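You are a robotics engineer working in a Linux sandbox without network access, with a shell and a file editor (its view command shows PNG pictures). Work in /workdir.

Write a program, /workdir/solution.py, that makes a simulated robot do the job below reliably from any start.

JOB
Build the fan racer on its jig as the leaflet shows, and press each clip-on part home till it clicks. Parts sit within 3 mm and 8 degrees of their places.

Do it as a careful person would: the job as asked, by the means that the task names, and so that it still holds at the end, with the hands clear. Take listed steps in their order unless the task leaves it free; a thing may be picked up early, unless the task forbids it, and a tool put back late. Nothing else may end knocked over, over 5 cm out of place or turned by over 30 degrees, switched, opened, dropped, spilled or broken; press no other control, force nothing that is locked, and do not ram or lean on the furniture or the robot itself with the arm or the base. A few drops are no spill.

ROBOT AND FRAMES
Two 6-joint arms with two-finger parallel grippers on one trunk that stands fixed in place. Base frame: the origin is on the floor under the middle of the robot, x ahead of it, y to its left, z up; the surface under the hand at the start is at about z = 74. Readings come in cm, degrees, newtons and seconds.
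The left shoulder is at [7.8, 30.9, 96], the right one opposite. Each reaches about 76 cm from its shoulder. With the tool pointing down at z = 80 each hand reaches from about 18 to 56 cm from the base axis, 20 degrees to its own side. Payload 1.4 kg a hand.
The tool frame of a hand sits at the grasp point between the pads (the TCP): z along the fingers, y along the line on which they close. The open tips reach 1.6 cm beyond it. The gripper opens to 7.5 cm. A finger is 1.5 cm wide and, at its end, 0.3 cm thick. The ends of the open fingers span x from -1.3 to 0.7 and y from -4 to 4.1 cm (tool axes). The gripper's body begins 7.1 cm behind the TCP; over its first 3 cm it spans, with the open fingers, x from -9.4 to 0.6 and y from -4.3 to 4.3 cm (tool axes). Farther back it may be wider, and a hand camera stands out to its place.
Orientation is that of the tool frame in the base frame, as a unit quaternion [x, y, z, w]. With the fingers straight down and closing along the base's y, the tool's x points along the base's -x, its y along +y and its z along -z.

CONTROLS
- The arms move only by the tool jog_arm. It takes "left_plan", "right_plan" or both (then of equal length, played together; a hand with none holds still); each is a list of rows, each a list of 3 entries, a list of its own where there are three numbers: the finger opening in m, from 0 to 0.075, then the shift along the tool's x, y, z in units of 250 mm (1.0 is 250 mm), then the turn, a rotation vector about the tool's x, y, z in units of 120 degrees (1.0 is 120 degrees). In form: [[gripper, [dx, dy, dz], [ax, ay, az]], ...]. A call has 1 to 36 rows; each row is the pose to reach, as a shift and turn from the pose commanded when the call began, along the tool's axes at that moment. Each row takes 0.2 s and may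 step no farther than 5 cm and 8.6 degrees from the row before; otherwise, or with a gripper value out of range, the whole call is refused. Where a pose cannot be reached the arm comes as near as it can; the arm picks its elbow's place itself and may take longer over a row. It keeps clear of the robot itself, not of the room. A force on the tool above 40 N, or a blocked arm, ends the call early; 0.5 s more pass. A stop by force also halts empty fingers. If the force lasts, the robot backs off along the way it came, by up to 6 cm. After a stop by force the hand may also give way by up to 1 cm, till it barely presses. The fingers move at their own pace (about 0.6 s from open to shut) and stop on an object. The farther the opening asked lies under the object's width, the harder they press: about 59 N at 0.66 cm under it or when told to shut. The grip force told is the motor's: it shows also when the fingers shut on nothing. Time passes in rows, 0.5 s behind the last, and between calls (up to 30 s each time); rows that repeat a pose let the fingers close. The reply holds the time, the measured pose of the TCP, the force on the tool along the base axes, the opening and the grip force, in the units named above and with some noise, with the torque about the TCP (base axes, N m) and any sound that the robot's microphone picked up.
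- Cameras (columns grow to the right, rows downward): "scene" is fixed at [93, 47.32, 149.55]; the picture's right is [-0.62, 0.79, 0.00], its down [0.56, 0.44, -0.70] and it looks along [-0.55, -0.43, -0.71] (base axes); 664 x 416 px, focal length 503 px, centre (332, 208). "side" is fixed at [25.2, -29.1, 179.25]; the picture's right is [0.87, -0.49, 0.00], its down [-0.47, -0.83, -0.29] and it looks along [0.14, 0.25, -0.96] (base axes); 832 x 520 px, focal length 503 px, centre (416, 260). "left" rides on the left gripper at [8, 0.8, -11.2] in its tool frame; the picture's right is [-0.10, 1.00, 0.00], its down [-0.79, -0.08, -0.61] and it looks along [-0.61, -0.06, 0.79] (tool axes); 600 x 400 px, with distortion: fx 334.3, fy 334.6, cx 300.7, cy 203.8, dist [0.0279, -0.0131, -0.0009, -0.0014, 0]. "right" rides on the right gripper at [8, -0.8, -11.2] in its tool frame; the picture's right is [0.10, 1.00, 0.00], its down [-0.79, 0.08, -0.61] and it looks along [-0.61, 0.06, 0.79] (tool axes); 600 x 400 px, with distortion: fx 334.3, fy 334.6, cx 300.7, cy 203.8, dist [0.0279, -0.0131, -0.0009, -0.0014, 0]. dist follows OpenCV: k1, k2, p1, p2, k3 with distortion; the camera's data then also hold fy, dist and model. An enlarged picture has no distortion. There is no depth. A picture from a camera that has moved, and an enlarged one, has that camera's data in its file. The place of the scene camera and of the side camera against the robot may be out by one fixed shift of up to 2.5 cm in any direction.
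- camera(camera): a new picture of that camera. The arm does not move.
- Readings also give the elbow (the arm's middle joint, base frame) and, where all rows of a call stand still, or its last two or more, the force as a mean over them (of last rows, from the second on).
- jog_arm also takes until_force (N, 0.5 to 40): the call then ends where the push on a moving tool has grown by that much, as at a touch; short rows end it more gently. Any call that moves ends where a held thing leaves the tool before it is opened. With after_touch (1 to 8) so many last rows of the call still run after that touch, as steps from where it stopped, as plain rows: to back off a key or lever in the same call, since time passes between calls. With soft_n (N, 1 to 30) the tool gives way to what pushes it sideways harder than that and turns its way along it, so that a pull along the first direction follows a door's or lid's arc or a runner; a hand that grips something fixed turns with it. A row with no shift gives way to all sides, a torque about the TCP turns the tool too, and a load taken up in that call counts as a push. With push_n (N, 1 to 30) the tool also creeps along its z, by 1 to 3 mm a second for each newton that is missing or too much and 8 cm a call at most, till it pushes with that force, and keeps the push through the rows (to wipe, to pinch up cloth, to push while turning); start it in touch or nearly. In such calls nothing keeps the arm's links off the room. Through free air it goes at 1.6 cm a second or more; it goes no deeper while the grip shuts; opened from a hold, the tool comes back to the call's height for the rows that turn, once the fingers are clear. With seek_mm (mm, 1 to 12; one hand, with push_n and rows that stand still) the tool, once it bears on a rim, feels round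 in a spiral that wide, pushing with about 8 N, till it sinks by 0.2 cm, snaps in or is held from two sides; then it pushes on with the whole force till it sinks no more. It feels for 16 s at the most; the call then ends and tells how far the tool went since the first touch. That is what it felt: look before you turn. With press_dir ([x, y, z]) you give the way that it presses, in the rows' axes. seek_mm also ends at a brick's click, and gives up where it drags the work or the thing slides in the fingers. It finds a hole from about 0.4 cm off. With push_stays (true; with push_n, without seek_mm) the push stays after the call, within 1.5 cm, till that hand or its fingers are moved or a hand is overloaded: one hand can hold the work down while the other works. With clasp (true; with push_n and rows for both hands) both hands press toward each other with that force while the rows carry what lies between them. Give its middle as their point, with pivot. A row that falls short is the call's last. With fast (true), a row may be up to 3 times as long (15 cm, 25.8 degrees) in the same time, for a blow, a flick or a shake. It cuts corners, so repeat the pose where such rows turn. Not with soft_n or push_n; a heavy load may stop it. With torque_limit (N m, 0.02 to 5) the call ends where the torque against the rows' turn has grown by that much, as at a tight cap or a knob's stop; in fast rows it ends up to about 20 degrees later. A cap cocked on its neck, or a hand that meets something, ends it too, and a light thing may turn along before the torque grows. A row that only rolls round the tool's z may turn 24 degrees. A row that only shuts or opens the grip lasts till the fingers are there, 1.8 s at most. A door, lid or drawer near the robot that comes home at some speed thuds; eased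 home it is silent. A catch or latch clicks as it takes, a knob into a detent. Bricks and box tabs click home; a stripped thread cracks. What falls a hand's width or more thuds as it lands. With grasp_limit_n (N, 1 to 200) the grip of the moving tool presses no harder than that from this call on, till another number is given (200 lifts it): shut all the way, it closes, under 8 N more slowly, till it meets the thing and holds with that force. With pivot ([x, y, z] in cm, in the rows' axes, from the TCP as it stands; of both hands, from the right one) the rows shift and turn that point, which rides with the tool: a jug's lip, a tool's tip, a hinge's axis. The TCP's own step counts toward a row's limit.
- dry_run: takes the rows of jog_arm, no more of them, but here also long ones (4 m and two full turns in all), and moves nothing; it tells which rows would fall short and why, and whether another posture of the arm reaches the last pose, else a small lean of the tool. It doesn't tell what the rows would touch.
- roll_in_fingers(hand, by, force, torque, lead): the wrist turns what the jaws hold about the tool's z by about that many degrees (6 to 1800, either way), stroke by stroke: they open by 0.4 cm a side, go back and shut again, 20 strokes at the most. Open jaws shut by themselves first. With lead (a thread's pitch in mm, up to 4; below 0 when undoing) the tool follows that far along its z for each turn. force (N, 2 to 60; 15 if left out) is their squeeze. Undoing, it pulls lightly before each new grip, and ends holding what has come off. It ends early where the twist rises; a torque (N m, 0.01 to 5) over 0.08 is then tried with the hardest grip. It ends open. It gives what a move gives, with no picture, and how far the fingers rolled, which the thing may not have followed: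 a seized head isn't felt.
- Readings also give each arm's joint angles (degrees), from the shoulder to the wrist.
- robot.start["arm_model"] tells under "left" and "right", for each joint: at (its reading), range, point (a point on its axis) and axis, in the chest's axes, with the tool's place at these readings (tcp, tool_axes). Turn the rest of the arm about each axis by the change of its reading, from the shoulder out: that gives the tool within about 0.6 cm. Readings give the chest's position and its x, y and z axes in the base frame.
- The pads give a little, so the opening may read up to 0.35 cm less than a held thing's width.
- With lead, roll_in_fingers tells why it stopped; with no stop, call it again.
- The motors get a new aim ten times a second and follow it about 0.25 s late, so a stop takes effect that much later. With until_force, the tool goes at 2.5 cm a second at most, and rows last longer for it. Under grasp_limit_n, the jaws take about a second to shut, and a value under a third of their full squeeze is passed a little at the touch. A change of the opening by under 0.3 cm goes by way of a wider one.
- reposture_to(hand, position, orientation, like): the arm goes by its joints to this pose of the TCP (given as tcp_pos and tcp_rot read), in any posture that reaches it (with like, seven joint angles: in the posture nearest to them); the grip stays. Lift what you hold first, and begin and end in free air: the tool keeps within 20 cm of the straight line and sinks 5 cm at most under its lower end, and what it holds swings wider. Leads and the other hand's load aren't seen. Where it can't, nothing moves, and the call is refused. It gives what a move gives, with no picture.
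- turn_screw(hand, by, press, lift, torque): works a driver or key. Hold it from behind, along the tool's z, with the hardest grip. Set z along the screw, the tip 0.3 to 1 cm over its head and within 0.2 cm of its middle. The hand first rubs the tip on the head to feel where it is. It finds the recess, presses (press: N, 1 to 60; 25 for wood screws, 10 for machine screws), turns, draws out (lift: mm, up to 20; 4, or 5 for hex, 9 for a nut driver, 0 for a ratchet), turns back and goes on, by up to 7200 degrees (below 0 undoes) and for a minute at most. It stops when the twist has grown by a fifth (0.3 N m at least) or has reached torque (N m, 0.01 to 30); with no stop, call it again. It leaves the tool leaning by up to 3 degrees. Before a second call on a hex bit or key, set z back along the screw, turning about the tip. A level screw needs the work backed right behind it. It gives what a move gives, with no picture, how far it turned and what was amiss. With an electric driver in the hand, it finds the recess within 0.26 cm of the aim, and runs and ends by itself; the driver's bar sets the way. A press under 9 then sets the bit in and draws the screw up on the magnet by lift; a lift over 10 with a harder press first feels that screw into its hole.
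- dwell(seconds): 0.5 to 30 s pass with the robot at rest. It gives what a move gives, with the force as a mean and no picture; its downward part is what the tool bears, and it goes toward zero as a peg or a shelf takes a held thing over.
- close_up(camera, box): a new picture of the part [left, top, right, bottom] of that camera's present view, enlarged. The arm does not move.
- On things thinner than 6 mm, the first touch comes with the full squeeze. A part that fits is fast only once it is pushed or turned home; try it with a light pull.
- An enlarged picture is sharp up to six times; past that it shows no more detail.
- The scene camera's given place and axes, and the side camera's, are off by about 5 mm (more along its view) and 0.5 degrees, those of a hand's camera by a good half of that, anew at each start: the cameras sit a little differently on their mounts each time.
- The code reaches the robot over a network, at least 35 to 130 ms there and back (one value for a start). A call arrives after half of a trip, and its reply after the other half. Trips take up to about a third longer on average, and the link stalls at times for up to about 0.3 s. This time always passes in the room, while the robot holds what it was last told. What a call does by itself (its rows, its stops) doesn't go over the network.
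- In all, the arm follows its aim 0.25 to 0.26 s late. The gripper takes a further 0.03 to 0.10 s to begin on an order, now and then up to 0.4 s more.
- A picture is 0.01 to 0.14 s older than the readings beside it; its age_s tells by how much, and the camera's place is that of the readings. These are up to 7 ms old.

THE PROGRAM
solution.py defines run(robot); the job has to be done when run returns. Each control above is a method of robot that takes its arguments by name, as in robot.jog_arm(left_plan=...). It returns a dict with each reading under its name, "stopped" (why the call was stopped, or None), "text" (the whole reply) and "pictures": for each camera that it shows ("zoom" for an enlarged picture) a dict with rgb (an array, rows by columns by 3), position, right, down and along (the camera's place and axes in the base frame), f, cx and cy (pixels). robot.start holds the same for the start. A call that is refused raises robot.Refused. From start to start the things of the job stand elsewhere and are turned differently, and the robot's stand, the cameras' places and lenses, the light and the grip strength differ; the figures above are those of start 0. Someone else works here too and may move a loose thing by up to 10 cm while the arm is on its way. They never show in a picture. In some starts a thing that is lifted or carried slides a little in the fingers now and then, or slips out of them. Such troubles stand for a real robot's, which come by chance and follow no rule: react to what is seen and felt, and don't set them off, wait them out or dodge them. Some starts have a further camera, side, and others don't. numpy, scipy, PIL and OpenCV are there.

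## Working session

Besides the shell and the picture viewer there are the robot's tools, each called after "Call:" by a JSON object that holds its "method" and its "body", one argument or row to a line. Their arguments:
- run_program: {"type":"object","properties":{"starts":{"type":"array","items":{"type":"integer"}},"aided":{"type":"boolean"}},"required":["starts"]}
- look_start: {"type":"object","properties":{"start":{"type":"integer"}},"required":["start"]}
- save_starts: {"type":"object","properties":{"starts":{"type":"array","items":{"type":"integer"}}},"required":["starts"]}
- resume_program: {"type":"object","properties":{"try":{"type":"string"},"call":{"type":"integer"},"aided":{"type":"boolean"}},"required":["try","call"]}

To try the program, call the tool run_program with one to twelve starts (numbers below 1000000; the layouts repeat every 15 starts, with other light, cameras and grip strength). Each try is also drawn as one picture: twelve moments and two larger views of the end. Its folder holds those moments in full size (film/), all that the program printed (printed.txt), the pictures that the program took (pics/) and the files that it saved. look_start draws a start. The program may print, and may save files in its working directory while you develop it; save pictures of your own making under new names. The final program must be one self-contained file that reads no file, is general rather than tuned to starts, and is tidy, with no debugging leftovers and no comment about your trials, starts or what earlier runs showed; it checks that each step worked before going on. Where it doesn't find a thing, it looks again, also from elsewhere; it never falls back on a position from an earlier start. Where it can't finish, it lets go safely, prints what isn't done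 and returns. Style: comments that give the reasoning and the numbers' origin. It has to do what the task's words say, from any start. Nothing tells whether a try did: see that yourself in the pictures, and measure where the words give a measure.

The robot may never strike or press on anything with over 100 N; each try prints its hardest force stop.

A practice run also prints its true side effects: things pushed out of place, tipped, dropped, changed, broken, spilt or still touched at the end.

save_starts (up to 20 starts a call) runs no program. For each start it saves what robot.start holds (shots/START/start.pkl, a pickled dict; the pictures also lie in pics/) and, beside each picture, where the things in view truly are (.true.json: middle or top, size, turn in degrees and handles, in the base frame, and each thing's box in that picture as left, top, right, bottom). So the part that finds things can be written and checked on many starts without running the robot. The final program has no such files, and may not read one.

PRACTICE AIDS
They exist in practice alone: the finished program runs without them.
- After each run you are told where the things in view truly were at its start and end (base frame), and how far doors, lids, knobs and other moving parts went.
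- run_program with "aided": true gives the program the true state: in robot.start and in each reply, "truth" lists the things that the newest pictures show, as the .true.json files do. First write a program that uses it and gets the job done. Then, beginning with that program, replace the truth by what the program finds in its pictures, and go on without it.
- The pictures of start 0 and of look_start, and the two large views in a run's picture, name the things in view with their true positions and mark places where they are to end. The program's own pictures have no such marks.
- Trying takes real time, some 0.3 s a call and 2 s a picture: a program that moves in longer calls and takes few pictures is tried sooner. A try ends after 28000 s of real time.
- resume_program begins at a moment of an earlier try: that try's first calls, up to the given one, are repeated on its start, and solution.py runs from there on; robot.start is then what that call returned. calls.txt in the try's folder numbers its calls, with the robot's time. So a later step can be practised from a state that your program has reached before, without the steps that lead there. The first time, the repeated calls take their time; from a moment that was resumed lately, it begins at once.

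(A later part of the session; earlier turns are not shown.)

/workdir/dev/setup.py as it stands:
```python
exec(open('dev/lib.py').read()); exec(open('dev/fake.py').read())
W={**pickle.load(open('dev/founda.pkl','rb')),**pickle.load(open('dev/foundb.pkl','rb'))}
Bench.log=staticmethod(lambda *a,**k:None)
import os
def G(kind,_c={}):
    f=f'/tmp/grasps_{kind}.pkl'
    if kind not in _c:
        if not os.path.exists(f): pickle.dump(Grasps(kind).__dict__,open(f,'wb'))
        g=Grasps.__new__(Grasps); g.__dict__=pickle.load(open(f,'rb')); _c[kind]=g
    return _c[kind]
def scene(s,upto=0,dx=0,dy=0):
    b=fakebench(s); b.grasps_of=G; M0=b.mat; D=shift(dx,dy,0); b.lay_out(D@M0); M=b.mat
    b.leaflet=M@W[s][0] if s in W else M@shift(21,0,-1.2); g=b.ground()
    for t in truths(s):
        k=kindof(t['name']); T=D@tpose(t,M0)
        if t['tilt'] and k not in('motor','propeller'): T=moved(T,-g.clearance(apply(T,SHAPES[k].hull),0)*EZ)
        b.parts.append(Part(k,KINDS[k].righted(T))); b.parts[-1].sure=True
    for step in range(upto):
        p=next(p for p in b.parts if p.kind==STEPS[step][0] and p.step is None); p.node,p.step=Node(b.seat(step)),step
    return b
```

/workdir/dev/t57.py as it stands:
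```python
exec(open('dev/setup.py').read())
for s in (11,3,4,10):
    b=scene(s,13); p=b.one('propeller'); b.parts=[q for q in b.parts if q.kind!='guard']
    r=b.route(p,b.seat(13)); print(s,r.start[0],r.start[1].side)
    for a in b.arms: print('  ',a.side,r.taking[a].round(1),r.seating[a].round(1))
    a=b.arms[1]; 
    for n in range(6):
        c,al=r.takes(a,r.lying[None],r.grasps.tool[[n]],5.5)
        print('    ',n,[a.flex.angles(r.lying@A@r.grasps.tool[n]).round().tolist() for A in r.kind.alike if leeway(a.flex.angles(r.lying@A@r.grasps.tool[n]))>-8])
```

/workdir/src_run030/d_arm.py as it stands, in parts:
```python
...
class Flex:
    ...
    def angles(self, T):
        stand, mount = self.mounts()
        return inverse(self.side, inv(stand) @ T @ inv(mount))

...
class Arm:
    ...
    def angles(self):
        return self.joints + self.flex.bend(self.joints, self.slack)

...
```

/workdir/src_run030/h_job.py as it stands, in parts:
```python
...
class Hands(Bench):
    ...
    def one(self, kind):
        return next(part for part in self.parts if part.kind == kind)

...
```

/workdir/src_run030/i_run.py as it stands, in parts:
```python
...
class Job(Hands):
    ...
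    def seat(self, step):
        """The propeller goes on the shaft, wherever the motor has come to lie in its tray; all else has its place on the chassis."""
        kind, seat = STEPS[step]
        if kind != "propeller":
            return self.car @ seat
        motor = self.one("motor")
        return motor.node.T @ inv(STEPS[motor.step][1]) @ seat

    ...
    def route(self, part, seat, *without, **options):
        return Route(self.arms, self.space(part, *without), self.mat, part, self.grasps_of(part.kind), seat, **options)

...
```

```bash
cd /workdir && for s in 46 47 48 49 50 51 53 54 55 56 58; do echo "=== $s"; awk '/^STEP 13/{p=1} /^STEP 14/{p=0} p' runs/030_start$s/log.txt | cut -c1-520 | head -24; done
```

```text
=== 46
STEP 13 propeller t=1366 cpu=398
 gauge 0.41 -1.4,0.4,-0.5° -0.06,0.03,0.02 170
 inspect propeller 2 views sup 0.64 margin 1.00 at [  0.  -30.5   1.5] tilt 0 172
 aside guard
 inspect guard 2 views sup 0.60 margin 0.21 at [ -0.5 -22.    4.2] tilt 0 174
 take right cost 11.2 w 1.18/3.5 weak 1.3 tilt 6 [0.72 0.03 0] [0.71 0.02 0] g1.13/22 g1.11/54 off 0.10 sup 0.66 in hand -1.0,0.7,-0.7° -0.02,0.41,-0.09 177
 h0.77 open +1.21 jump 0.08,0.02,0.04 set down at [ -7. -19.   0.] tilt 0 sup 0.64 0.1,-0.3,0.0° -0.22,0.03,0.00 179
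 take right cost 8.3 w 5.50/7.5 weak 2.0 tilt 36 [0.65 0.02 0] [0.64 0.02 1] g5.46/21 g5.42/52 off 0.09 sup 0.54 in hand -0.3,0.8,-0.2° 0.03,0.02,-0.22 182
 h0.30 touch clamp left 2.0 at [-0.1 -0.   3. ] z [ 0.6  0.2 -0.8] <pop jog_arm t=1481.0> 0.19,0.15,-0.06 0.09,0.06,-0.27 0.15,0.03,-0.37 holds [1.8 0.  8.4] 185
  in [0. 0.] h0.27 h0.29 (-0.09,-0.22) h0.27 (-0.03,0.25) h0.28 (0.06,0.20) h0.26 (0.08,-0.03) <snap jog_arm t=1538.4> F0:0.07,0.01,0.21 HOME 190
 open +0.60 jump -0.20,0.14,0.20 helper 0.09,0.01,-0.45 [0.3 0.5 7.6] end 0.51 accept 0.12 1.7 0.5,-0.3,-1.6° 0.02,0.02,0.12 191
 touch pylon right 8.3 at [-1.6 -1.8  4. ] z [ 0.  0. -1.] -0.05,-0.06,0.14 <snap jog_arm t=1570.8> F3:-0.02,-0.03,-0.04 193
=== 47
STEP 13 propeller t=1385 cpu=381
 gauge 0.49 -1.5,0.5,-0.6° -0.07,-0.17,0.02 170
 inspect propeller 2 views sup 0.61 margin 0.12 at [  0.7 -30.    1.5] tilt 0 172
 aside guard
   (astray 0.57) [  8.  27. 104.  36.   4.  20.] [-0.3  0.  -0.7  0.6  0.1 -0.2]
 inspect guard 2 views sup 0.67 margin 0.27 at [ -0.5 -22.    4.2] tilt 0 174
 take right cost 11.2 w 1.18/3.5 weak 1.3 tilt 6 [0.76 0.03 0] [0.77 0.03 0] g1.17/10 g1.1/58 off 0.15 sup 0.73 in hand -1.6,0.1,0.1° 0.01,0.45,-0.03 177
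 h0.78 open +1.21 jump 0.11,0.09,0.30 set down at [ -8. -14.   0.] tilt 0 sup 0.70 -0.2,-0.2,-0.2° -0.15,0.18,-0.00 179
 take right cost 7.9 w 5.50/7.5 weak 2.0 tilt 40 [0.65 0.02 1] [0.63 0.02 0] g5.48/10 g5.39/58 off 0.15 sup 0.49 in hand 0.2,0.2,-0.2° 0.03,-0.01,-0.04 182
 (noslid 0.40>0.40 0.23 7) h0.40 touch clamp left 2.0 at [0.1 0.  3. ] z [ 0.6  0.2 -0.8] 0.00,-0.04,0.02 -0.06,-0.07,-0.12 -0.10,-0.11,-0.20 holds [ 0.3 -0.5  7.4] 185
  in [0. 0.] (noslid 0.39>0.39 0.24 7) h0.39 (noslid 0.34>0.34 0.24 6) h0.34 (0.02,0.00) F0:0.11,-0.06,0.31 <snap jog_arm t=1523.2> F3:0.07,0.04,0.25 HOME 187
 open +1.06 jump -0.15,-0.23,-0.04 helper -0.08,-0.11,-0.22 [-0.9  0.4  8.2] <pop jog_arm t=1528.1> end 0.56 accept 0.11 0.6 -0.4,-0.0,-0.5° 0.00,-0.02,0.11 188
 touch pylon left 10.1 at [-1.5  1.6  4. ] z [ 0.9 -0.  -0.5] <snap jog_arm t=1546.6> 0.05,0.09,0.01 190
=== 48
STEP 13 propeller t=1399 cpu=438
 gauge 0.43 -0.7,0.3,1.1° 0.02,-0.12,0.02 176
 inspect propeller 2 views sup 0.55 margin 0.12 at [  0.7 -30.    1.5] tilt 1 178
 aside guard
 inspect guard 2 views sup 0.64 margin 0.25 at [ -0.5 -22.    4.2] tilt 0 180
 take right cost 12.7 w 1.18/3.5 weak 1.4 tilt 18 [0.61 0.07 0] [0.70 0.07 0] g1.16/22 g1.1/52 off 0.16 sup 0.47 in hand -0.0,-0.3,-0.6° -0.00,0.15,0.20 183
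 h0.57 open +1.21 jump 0.19,-0.02,0.23 set down at [ -8. -20.   0.] tilt 0 sup 0.68 -0.0,0.7,-0.2° -0.25,-0.06,0.00 185
 take right cost 7.8 w 5.50/7.5 weak 2.0 tilt 40 [0.60 0.03 0] [0.59 0.03 0] g5.45/14 g5.42/50 off 0.08 sup 0.49 in hand -0.5,1.3,0.2° 0.08,-0.21,0.06 188
 h0.34 touch clamp left 2.7 at [-0.  0.  3.] z [ 0.6  0.6 -0.5] -0.02,-0.03,-0.01 -0.10,-0.04,-0.22 -0.12,-0.10,-0.39 holds [-0.5 -0.9  6.8] 191
  in [0. 0.] h0.37 h0.37 (0.01,-0.02) F0:0.10,-0.05,0.17 <snap jog_arm t=1540.9> F3:0.05,0.05,0.06 HOME 193
 open +1.04 jump -0.02,0.02,0.02 helper -0.12,-0.08,-0.39 [-0.9  0.5  8.1] end 0.53 accept 0.06 0.9 -0.6,0.7,-0.2° 0.01,-0.05,0.02 194
=== 49
STEP 13 propeller t=1468 cpu=418
 gauge 0.46 -1.6,0.2,-0.1° 0.05,-0.11,0.02 185
 inspect propeller 2 views sup 0.65 margin 0.14 at [  0.  -30.5   1.5] tilt 0 187
 aside guard
 inspect guard 2 views sup 0.64 margin 0.23 at [ -0.5 -22.    4.2] tilt 0 189
 take right cost 11.2 w 1.18/3.5 weak 1.3 tilt 6 [0.84 0.05 0] [0.75 0.05 0] g1.19/6 g1.12/48 off 0.17 sup 0.68 in hand -0.7,0.0,-0.4° 0.03,0.06,0.05 192
 h0.93 open +1.21 jump 0.01,-0.03,-0.05 set down at [ -7. -11.   0.] tilt 0 sup 0.79 0.0,-0.1,0.3° -0.13,0.36,0.02 194
 take right cost 7.5 w 5.50/7.5 weak 2.0 tilt 36   (astray 0.51) [  7.  67.  53.  80. -32. -54.] [-0.2  0.2  1.2 -0.9 -0.5 -0. ]
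 [0.63 0.02 0] [0.64 0.01 0] g5.47/13 g5.41/50 off 0.06 sup 0.56 in hand -0.1,0.5,-0.8° 0.01,0.29,-0.14 197
 h0.46 touch clamp left 2.3 at [-0.1  0.   3. ] z [ 0.6  0.3 -0.8] 0.08,-0.05,-0.04 <pop jog_arm t=1582.8> 0.03,-0.06,-0.23 -0.01,-0.11,-0.32 holds [ 0.3 -1.7  7.9] 200
  in [0. 0.] h0.47 h0.46 (0.11,0.09) h0.46 (0.01,-0.10) h0.46 (0.10,0.10) h0.47 (0.08,0.02) F0:-0.11,-0.11,0.78 F3:-0.05,-0.04,0.85 F5:0.15,0.00,0.81 miss 205
  in [0.05 0.05] h0.50 h0.46 (0.17,-0.16) h0.44 (-0.07,-0.04) F0:0.00,0.07,0.71 F3:0.11,0.09,0.75 F5:0.09,0.05,0.74 miss 208
  in [ 0.1  -0.15] h0.45 h0.46 (-0.08,0.00) F0:0.09,-0.10,0.78 F3:0.15,-0.05,0.85 F5:0.23,-0.07,0.78 miss 210
  in [-0.15  0.1 ] h0.48 h0.46 (0.10,-0.07) h0.48 (0.07,0.00) F0:-0.13,0.09,0.77 F3:-0.03,0.22,0.84 F5:0.09,0.21,0.81 miss 213
  in [0.2  0.15] h0.49 h0.47 (-0.05,-0.21) h0.48 (0.07,0.01) F0:0.14,0.20,0.73 F3:0.25,0.27,0.77 F5:0.27,0.24,0.76 miss 216
  in [-0.15 -0.2 ] h0.45 h0.46 (0.04,-0.06) F0:-0.15,-0.01,0.63 F3:-0.09,0.02,0.70 F5:-0.05,-0.05,0.63 miss 218
 helper 0.05,-0.13,-0.36 [-0.3  1.2  8. ] h0.69 open +1.04 jump -0.15,0.03,0.23 set down at [  1. -30.   1.] tilt 0 sup 0.22 -3.6,-11.3,5.1° 0.07,0.24,-0.33 220
 touch pylon right 7.0 at [1.3 1.7 4. ] z [ 0.  0. -1.] 0.02,-0.01,0.01 <snap jog_arm t=1776.9> F3:0.04,-0.16,-0.10 222
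 inspect propeller 2 views sup 0.62 margin 0.05 at [  0.7 -30.1   2. ] tilt 47 224
 askew [99, 99, 99, 99, 99, 99, 99, 99, 99, 99, 99, 99, 99]
 TROUBLE the propeller can't be gripped where it lies 224
 askew [99, 99, 99, 99, 99, 99, 99, 99, 99, 99, 99, 99, 99]
 TROUBLE the propeller can't be gripped where it lies 224
 askew [99, 99, 99, 99, 99, 99, 99, 99, 99, 99, 99, 99, 99]
=== 50
STEP 13 propeller t=1666 cpu=442
 gauge 0.37 0.3,0.2,0.2° 0.05,-0.14,0.02 216
 inspect propeller 2 views sup 0.66 margin 0.14 at [  0.8 -30.8   1.5] tilt 0 218
 aside guard
 inspect guard 2 views sup 0.64 margin 0.26 at [ -0.5 -22.    4.2] tilt 0 220
 take right cost 11.8 w 1.18/3.5 weak 1.4 tilt 6 [0.68 0.07 0] [0.65 0.06 0] g1.14/22 g1.1/56 off 0.12 sup 0.61 in hand -0.1,-0.6,-0.8° -0.02,0.09,0.00 223
 h0.68 open +1.21 jump 0.00,0.00,-0.03 set down at [ -8. -20.   0.] tilt 0 sup 0.69 -0.2,-0.2,0.3° -0.15,-0.06,-0.00 225
 take right cost 7.9 w 5.50/7.5 weak 2.0 tilt 44 [0.61 0.01 0] [0.60 0.02 1] g5.46/14 g5.41/56 off 0.26 sup 0.51 in hand -0.7,1.4,0.2° 0.08,-0.28,0.01 228
 h0.44 touch clamp left 2.2 at [-0.1  0.   3. ] z [ 0.6  0.3 -0.8] 0.00,0.08,0.01 -0.06,0.04,-0.18 -0.09,0.06,-0.31 holds [ 0.2 -0.5  7.1] 231
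  in [0. 0.] h0.46 h0.46 (-0.09,-0.00) h0.47 (-0.05,0.07) F0:0.23,-0.00,0.18 <snap, pop jog_arm t=1824.9> F3:0.18,0.13,0.05 HOME 234
 open +1.04 jump 0.01,0.02,0.02 helper -0.10,0.05,-0.32 [ 0.1 -0.8  8.2] end 0.59 accept 0.05 0.9 0.5,-0.7,-0.0° 0.02,-0.04,0.02 235
 touch pylon left 8.1 at [-1.5  1.6  4. ] z [ 0.8  0.4 -0.5] -0.07,0.08,0.02 <snap jog_arm t=1849.4> F3:0.01,-0.06,-0.18 237
=== 51
STEP 13 propeller t=1499 cpu=395
 gauge 0.44 -2.1,0.3,-0.2° 0.04,-0.07,0.01 189
 inspect propeller 2 views sup 0.67 margin 0.13 at [  0.  -30.5   1.5] tilt 0 191
 aside guard
 inspect guard 2 views sup 0.66 margin 0.26 at [ -0.5 -22.    4.2] tilt 0 193
 take right cost 11.2 w 1.18/3.5 weak 1.3 tilt 6 [0.67 0.01 0] [0.66 0.02 0] g1.19/11 g1.12/59 off 0.10 sup 0.73 in hand -1.8,-0.1,-0.0° -0.00,0.14,-0.07 196
 h0.82 open +1.21 jump 0.09,-0.05,0.23 set down at [ -6. -14.   0.] tilt 0 sup 0.63 -0.3,0.1,0.4° -0.12,-0.10,-0.01 198
 take right cost 7.6 w 5.50/7.5 weak 2.0 tilt 36 [0.67 0.02 0] [0.66 0.02 1] g5.47/12 g5.41/55 off 0.07 sup 0.55 in hand 0.1,1.1,-0.7° 0.03,0.09,-0.04 201
 h0.35 touch clamp left 2.3 at [-0.1  0.   3. ] z [ 0.6  0.3 -0.8] -0.06,-0.11,-0.13 -0.11,-0.16,-0.28 -0.16,-0.21,-0.44 holds [-0.3  1.   7.7] 204
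  in [0. 0.] h0.33 h0.26 (0.01,0.04) F0:-0.03,0.13,0.78 <pop jog_arm t=1638.5> F3:0.09,0.17,0.82 F5:0.06,0.10,0.76 miss 206
  in [ 0.   -0.05] h0.31 h0.32 (0.09,0.10) h0.31 (-0.04,0.01) F0:0.02,0.11,0.70 F3:0.05,0.13,0.75 F5:0.08,0.19,0.71 miss 209
  in [ 0.1 -0.1] h0.30 h0.30 (-0.17,0.11) h0.29 (0.00,0.12) h0.30 (-0.04,-0.04) F0:0.13,0.02,0.80 F3:0.23,0.13,0.87 F5:0.26,0.14,0.84 miss 213
  in [-0.2  -0.05] h0.32 h0.30 (0.07,0.11) h0.31 (-0.07,-0.01) <snap jog_arm t=1714.2> F0:-0.19,0.04,0.09 HOME 216
 open +1.04 jump 0.03,0.04,0.04 helper -0.11,-0.18,-0.44 [-1.1  0.8  8.3] end 0.58 accept 0.18 1.3 0.6,-0.8,-0.9° -0.17,0.03,-0.01 217
 touch pylon left 7.4 at [-1.8  1.7  4. ] z [ 0.6  0.6 -0.5] <snap jog_arm t=1742.0> 0.08,0.06,0.21 219
=== 53
STEP 13 propeller t=1221 cpu=401
 gauge 0.41 -0.7,0.3,-0.1° 0.00,-0.15,0.02 159
 inspect propeller 2 views sup 0.69 margin 0.14 at [  0.  -30.5   1.5] tilt 0 161
 aside guard
 inspect guard 2 views sup 0.67 margin 0.23 at [ -0.5 -22.    4.2] tilt 0 163
 take right cost 11.2 w 1.18/3.5 weak 1.3 tilt 6 [0.76 0.01 0] [0.68 0.02 0] g1.18/10 g1.11/54 off 0.13 sup 0.72 in hand -2.3,-0.4,0.3° -0.00,0.12,-0.15 166
 h0.81 open +1.21 jump 0.10,-0.08,0.27 set down at [ -6. -15.   0.] tilt 0 sup 0.73 -0.2,-0.2,0.5° 0.01,-0.24,0.02 168
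 take right cost 8.3 w 5.50/7.5 weak 2.0 tilt 44 [0.65 0.01 0] [0.60 0.02 0] g5.46/11 g5.4/53 off 0.33 sup 0.55 in hand 0.0,-0.1,0.5° 0.08,-0.36,-0.04 171
 h0.39 touch clamp left 2.1 at [0.1 0.  3. ] z [ 0.6  0.2 -0.8] 0.04,-0.06,-0.04 <pop jog_arm t=1367.1> 0.00,-0.10,-0.15 -0.03,-0.11,-0.31 holds [-1.5  1.9  9.1] 174
  in [0. 0.] h0.40 h0.39 (0.14,0.04) h0.40 (0.12,-0.03) h0.39 (0.03,0.06) F0:-0.03,-0.03,0.29 F3:-0.02,0.06,0.29 <snap jog_arm t=1394.0> F5:-0.02,0.10,0.25 HOME 178
 open +0.21 jump 0.01,-0.01,-0.02 helper -0.05,-0.17,-0.30 [ 0.8 -0.3  7.9] end 0.55 accept 0.13 4.0 -0.3,-4.0,-0.1° -0.04,-0.04,0.12 179
 touch pylon left 10.0 at [-1.5  1.6  4. ] z [ 0.8  0.4 -0.5] <snap jog_arm t=1421.6> 0.02,0.04,-0.04 181
=== 54
STEP 13 propeller t=1572 cpu=397
 gauge 0.40 0.2,0.3,-0.3° 0.06,-0.14,0.03 196
 inspect propeller 2 views sup 0.67 margin 0.15 at [  0.  -30.5   1.5] tilt 0 198
 aside guard
 inspect guard 2 views sup 0.59 margin 0.24 at [ -0.5 -22.    4.2] tilt 0 200
 take right cost 11.2 w 1.18/3.5 weak 1.3 tilt 6 [0.70 0.05 0] [0.68 0.05 1] g1.15/23 g1.11/59 off 0.16 sup 0.69 in hand -1.0,0.4,-0.9° -0.02,0.18,0.03 203
 h0.79 open +1.21 jump 0.05,0.06,0.19 set down at [ -7. -11.   0.] tilt 0 sup 0.66 0.1,-0.1,-0.0° -0.13,0.07,-0.00 205
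 take right cost 7.7 w 5.50/7.5 weak 2.0 tilt 36 [0.66 0.01 0] [0.65 0.01 0] g5.46/12 g5.4/54 off 0.12 sup 0.57 in hand -0.6,0.7,-0.0° 0.01,0.07,0.04 208
 h0.42 touch clamp left 2.1 at [0.1 0.  3. ] z [ 0.6  0.2 -0.8] -0.04,-0.05,0.05 -0.09,-0.09,-0.13 -0.11,-0.14,-0.22 holds [ 1.  -0.8  7.9] 211
  in [0. 0.] h0.38 h0.38 (-0.02,0.07) F0:-0.08,0.14,0.61 <snap jog_arm t=1703.0> F3:0.05,0.05,0.11 HOME 213
 open +0.60 jump -0.01,-0.01,-0.00 helper -0.12,-0.12,-0.24 [-0.5 -1.2  9.8] <pop jog_arm t=1708.2> end 0.55 accept 0.03 1.4 0.5,-1.0,-0.8° 0.01,0.03,-0.01 214
 touch pylon left 8.1 at [-1.5  1.6  4. ] z [ 0.8  0.4 -0.5] <snap jog_arm t=1729.4> -0.02,0.05,0.15 216
=== 55
STEP 13 propeller t=1580 cpu=439
 gauge 0.47 -0.8,0.2,0.6° 0.04,-0.17,0.02 206
 inspect propeller 2 views sup 0.66 margin 0.15 at [  0.  -30.5   1.5] tilt 0 208
 aside guard
 inspect guard 2 views sup 0.65 margin 0.26 at [ -0.5 -22.    4.2] tilt 0 210
 take right cost 12.1 w 1.18/3.5 weak 1.4 tilt 6 [0.58 0.02 0] [0.65 0.07 0] g1.18/11 g1.12/57 off 0.07 sup 0.59 in hand -1.4,0.0,-0.2° 0.00,0.16,0.11 213
 h0.73 open +1.21 jump 0.11,-0.00,0.24 set down at [ -8. -15.   0.] tilt 0 sup 0.66 0.3,-0.3,-0.4° -0.14,-0.08,0.00 215
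 aside fin
 inspect fin 2 views sup 0.60 margin 0.31 at [ -4.1 -38.7   2.4] tilt 0 217
 take right cost 10.4 w 0.20/2.5 weak 1.0 tilt 6 [0.72 0.02 0] [0.77 0.01 0] g0.2/14 g0.14/59 off 0.08 sup 0.68 in hand 0.8,-0.6,0.1° -0.09,-0.07,0.07 220
 h0.74 open +1.21 jump 0.08,-0.13,0.37 set down at [-10.  -8.   0.] tilt 0 sup 0.78 -0.0,0.3,0.5° -0.12,-0.09,0.01 222
 take right cost 8.1 w 5.50/7.5 weak 2.0 tilt 40 [0.62 0.02 0] [0.61 0.02 0] g5.49/6 g5.4/56 off 0.10 sup 0.50 in hand -0.8,1.3,0.4° 0.08,-0.15,0.02 225
 <STOP stopped in row 18 (right hand): the held thing left the tool; the commanded pose is now th t=1732.8> TROUBLE the arm was stopped: stopped in row 18 (right hand): the held thing left the tool; the commanded pose is now the measured one 225
 inspect propeller 3 views sup 0.63 margin 0.13 at [  2.2 -24.7   0.5] tilt 1 228
 askew [99, 99, 99, 99, 99, 99, 99, 99, 99, 99, 99, 99, 99]
 TROUBLE the propeller can't be gripped where it lies 228
 askew [99, 99, 99, 99, 99, 99, 99, 99, 99, 99, 99, 99, 99]
 TROUBLE the propeller can't be gripped where it lies 228
 askew [99, 99, 99, 99, 99, 99, 99, 99, 99, 99, 99, 99, 99]
 TROUBLE the propeller can't be gripped where it lies 228
 askew [99, 99, 99, 99, 99, 99, 99, 99, 99, 99, 99, 99, 99]
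 TROUBLE the propeller can't be gripped where it lies 228
 askew [99, 99, 99, 99, 99, 99, 99, 99, 99, 99, 99, 99, 99]
 TROUBLE the propeller can't be gripped where it lies 228
=== 56
STEP 13 propeller t=1557 cpu=414
 gauge 0.43 0.5,0.7,-0.4° 0.04,-0.13,0.02 197
 inspect propeller 2 views sup 0.64 margin 0.15 at [  0.7 -30.    1.5] tilt 0 199
 askew [99, 99, 99, 99, 99, 99, 99, 99, 99, 99, 99, 99, 99]
 TROUBLE the propeller can't be gripped where it lies 199
 askew [99, 99, 99, 99, 99, 99, 99, 99, 99, 99, 99, 99, 99]
 TROUBLE the propeller can't be gripped where it lies 199
 askew [99, 99, 99, 99, 99, 99, 99, 99, 99, 99, 99, 99, 99]
 TROUBLE the propeller can't be gripped where it lies 199
 askew [99, 99, 99, 99, 99, 99, 99, 99, 99, 99, 99, 99, 99]
 TROUBLE the propeller can't be gripped where it lies 199
 askew [99, 99, 99, 99, 99, 99, 99, 99, 99, 99, 99, 99, 99]
 TROUBLE the propeller can't be gripped where it lies 199
 askew [99, 99, 99, 99, 99, 99, 99, 99, 99, 99, 99, 99, 99]
 TROUBLE the propeller can't be gripped where it lies 199
 askew [99, 99, 99, 99, 99, 99, 99, 99, 99, 99, 99, 99, 99]
 TROUBLE the propeller can't be gripped where it lies 199
 askew [99, 99, 99, 99, 99, 99, 99, 99, 99, 99, 99, 99, 99]
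 TROUBLE the propeller can't be gripped where it lies 199
 askew [99, 99, 99, 99, 99, 99, 99, 99, 99, 99, 99, 99, 99]
 TROUBLE the propeller can't be gripped where it lies 199
 askew [99, 99, 99, 99, 99, 99, 99, 99, 99, 99, 99, 99, 99]
 TROUBLE the propeller can't be gripped where it lies 199
 askew [99, 99, 99, 99, 99, 99, 99, 99, 99, 99, 99, 99, 99]
=== 58
STEP 13 propeller t=1397 cpu=400
 gauge 0.44 0.2,0.5,0.0° 0.02,0.02,0.02 178
 inspect propeller 2 views sup 0.59 margin 0.14 at [  0.  -30.5   1.5] tilt 0 180
 aside guard
 inspect guard 2 views sup 0.64 margin 0.27 at [ -0.5 -22.    4.2] tilt 0 182
 take right cost 11.1 w 1.18/3.5 weak 1.3 tilt 6 [0.70 0.02 0] [0.75 0.04 0] g1.15/21 g1.08/60 off 0.09 sup 0.68 in hand -1.1,-0.4,0.3° -0.00,0.22,-0.22 185
 h0.67 open +1.21 jump 0.08,0.03,0.21 set down at [-8. -8.  0.] tilt 0 sup 0.79 -0.0,-0.1,-0.1° -0.15,-0.16,-0.01 187
 take right cost 7.1 w 5.50/7.5 weak 2.0 tilt 40   (astray 0.93) [ 14.  65.  59.  73. -32. -39.] [-0.2  0.5  0.2  1.4 -0.2 -0.2]
 [0.63 0.03 1] [0.60 0.02 0] g5.53/7 g5.42/56 off 0.21 sup 0.54 in hand -0.0,0.2,-0.1° -0.02,0.25,-0.27 190
 h0.30 touch clamp left 2.1 at [0.1 0.  3. ] z [ 0.6  0.2 -0.8] -0.01,0.04,-0.05 -0.07,-0.01,-0.16 <pop jog_arm t=1517.5> -0.17,-0.03,-0.35 holds [-2.6  2.7  9.5] 193
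  in [0. 0.] h0.30 h0.35 (-0.05,0.02) F0:0.04,0.08,0.61 <snap jog_arm t=1528.8> F3:0.23,-0.06,0.13 HOME 195
 open +0.98 jump 0.05,-0.01,-0.01 helper -0.17,-0.05,-0.36 [ 0.  -0.7  8.4] end 0.55 accept 0.15 2.3 0.4,-0.3,-2.2° 0.13,-0.05,0.06 196
 touch pylon right 10.3 at [-1.2 -1.8  4. ] z [ 0.  0. -1.] <snap jog_arm t=1553.8> 0.01,-0.18,-0.06 198
```

```bash
cd /workdir && cat > dev/t58.py <<'EOF'
exec(open('dev/setup.py').read())
import time
for s in range(15):
    b=scene(s,13); p=b.one('propeller'); b.parts=[q for q in b.parts if q.kind not in('guard',)]
    t=time.time(); r=b.route(p,b.seat(13)); c,a,n=r.start
    T=r.first_stance if np.isfinite(c) else np.eye(4)
    print(s,b.car[:2,3].round(),'%.1f'%c,a.side,n,'w %.1f'%r.grasps.width[n],'direct',r.direct,'take %.1f seat %.1f'%(r.hardship,min(x.min() for x in r.seating.values())),a.flex.angles(T).round(),'%.1fs'%(time.time()-t))
EOF
python3 dev/t58.py; python3 dev/t57.py | head -12; cat src/a_geo.py | sed -n 1,228p | grep -n "^def \|^class "
```

```text
0 [55.  0.] 7.7 right 2 w 5.5 direct True take 3.8 seat 3.8 [-18.  57.  89.  32.  44.  93.] 0.1s
1 [50. -5.] 8.0 right 3 w 5.5 direct True take 3.2 seat 4.0 [  6.  65.  67.  68. -30. -54.] 0.1s
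2 [50.  0.] 7.7 right 2 w 5.5 direct True take 3.7 seat 3.8 [-20.  50. 104.  26.  44.  90.] 0.1s
3 [60.  0.] 8.0 right 2 w 5.5 direct True take 3.9 seat 3.9 [-16.  65.  71.  40.  44.  95.] 0.1s
4 [ 50. -10.] 7.5 right 4 w 5.5 direct True take 2.9 seat 3.8 [  1.  66.  67.  67. -36. -59.] 0.1s
5 [55.  5.] 7.9 right 2 w 5.5 direct True take 3.9 seat 3.8 [-11.  53.  96.  22.  43. 102.] 0.1s
6 [ 50. -10.] 7.5 right 4 w 5.5 direct True take 2.9 seat 3.8 [  1.  66.  67.  67. -36. -59.] 0.1s
7 [55.  0.] 7.7 right 2 w 5.5 direct True take 3.8 seat 3.8 [-18.  57.  89.  32.  44.  93.] 0.1s
8 [50.  0.] 7.7 right 2 w 5.5 direct True take 3.7 seat 3.8 [-20.  50. 104.  26.  44.  90.] 0.1s
9 [50. -5.] 7.7 right 2 w 5.5 direct True take 3.2 seat 3.8 [-27.  54.  95.  38.  44.  80.] 0.1s
10 [55.  5.] inf left 0 w 5.5 direct True take inf seat 3.8 [-109.  160.   25. -186.    0.  109.] 0.1s
11 [ 60. -10.] 11.2 right 1 w 5.5 direct True take 6.9 seat 3.9 [-26.  78.  42.  65.  40.  82.] 0.1s
12 [50.  5.] 8.8 right 2 w 5.5 direct True take 4.9 seat 3.8 [  25.   43.  122.    2.  -42. -110.] 0.1s
13 [50. -5.] 7.7 right 2 w 5.5 direct True take 3.2 seat 3.8 [-27.  54.  95.  38.  44.  80.] 0.1s
14 [55. -5.] 7.8 right 2 w 5.5 direct True take 3.8 seat 3.8 [-24.  61.  79.  44.  44.  84.] 0.1s
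11 11.184765256231238 right
   left [inf inf inf inf inf inf inf inf] [inf inf inf inf inf inf inf inf]
   right [11.7  6.9  inf  inf  inf  inf  inf  inf] [ 5.1  4.3  3.9 19.5 11.2 11.5 11.5  9.5]
     0 [[-25.0, 76.0, 44.0, 63.0, 36.0, 84.0]]
     1 [[-26.0, 78.0, 42.0, 65.0, 40.0, 82.0]]
     2 [[-27.0, 81.0, 38.0, 68.0, 44.0, 80.0]]
     3 [[0.0, 85.0, 25.0, 86.0, -32.0, -61.0]]
     4 [[1.0, 86.0, 25.0, 88.0, -36.0, -59.0]]
     5 [[2.0, 87.0, 25.0, 90.0, -39.0, -56.0]]
3 7.986402271143131 right
   left [inf inf inf inf inf inf inf inf] [inf inf inf inf inf inf inf inf]
   right [9.8 3.9 4.1 inf inf inf inf inf] [ 5.1  4.3  3.9 10.1  8.3  8.8  9.5  9.4]
20:def unit(v):
25:def rotv(v):
30:def logr(R):
35:def pose(R=None, p=(0, 0, 0)):
43:def shift(x, y, z):
47:def turn(axis, degrees):
51:def inv(T):
55:def apply(T, points):
59:def moved(T, v):
64:def nudged(T, twist):
69:def gap(A, B):
74:def apart(A, B):
80:def skew(v):
84:def aligning(a, b):
92:def directions(count):
101:class Piece:
124:def box(xs, ys, zs, paint, rounding=0.0, trust=1.0):
129:def slab(half_x, half_y, corner, zs, paint, rounding=0.0, at=(0, 0), facets=3):
138:def lathe(profile, axis, at, paint, facets=20, trust=1.0, smooth=False):
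146:def prism(outline, axis, span, paint, rounding=0.0, trust=1.0):
151:class Shape(list):
184:def toward(rays, middles, radii):
190:def cast(origin, rays, solids):
215:def skyline(pieces, T, xs, ys):
```

```bash
cd /workdir && python3 dev/w.py 030_start49 3 560 201.1 205.1 218.1 && cat src/c_fit.py | sed -n 1,40p
```

```text
# ---------------------------------------------------------------------------------------------
# Measuring: the edges of the models are fitted to the edges in the pictures.
# ---------------------------------------------------------------------------------------------
class Node:
    """An unknown pose, with what is believed about it before any picture is looked at."""

    def __init__(self, T, cm=None, degrees=None, spread=None):
        self.T, self.prior = T.copy(), T.copy()
        self.free = cm is not None or spread is not None
        if cm is not None:
            spread = np.diag(np.r_[rad(np.ones(3) * degrees), np.ones(3) * cm] ** 2)
        self.spread = spread if self.free else np.zeros((6, 6))
        self.firmness = np.linalg.inv(spread) if self.free else None


class Thing:
    """A model at a pose. Only things with a weight have their edges measured; all of them hide others."""

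    def __init__(self, shape, node, weight=1.0, lines=None):
        self.shape, self.weight, self.lines = shape, weight, lines
        self.node = node if isinstance(node, Node) else Node(node)


def camera_pose(picture):
    u, _, v = np.linalg.svd(np.array([picture["right"], picture["down"], picture["along"]], float).T)
    return pose(u @ v, picture["position"])


def tones(rgb):
    """Two hues and the brightness as logarithms, so that light and colour cast only add to them."""
    r, g, b = np.moveaxis(np.log(np.asarray(rgb, np.float32) + 8), -1, 0)
    return np.stack([r - g, b - g, (r + g + b) / 3], -1)


class View:
    """A picture without distortion, the node of its camera, and the fingers that stand in its way."""

    def __init__(self, picture, eye, tint=(0, 0, 0), hand=None):
        rgb = np.ascontiguousarray(picture["rgb"][..., :3])
```

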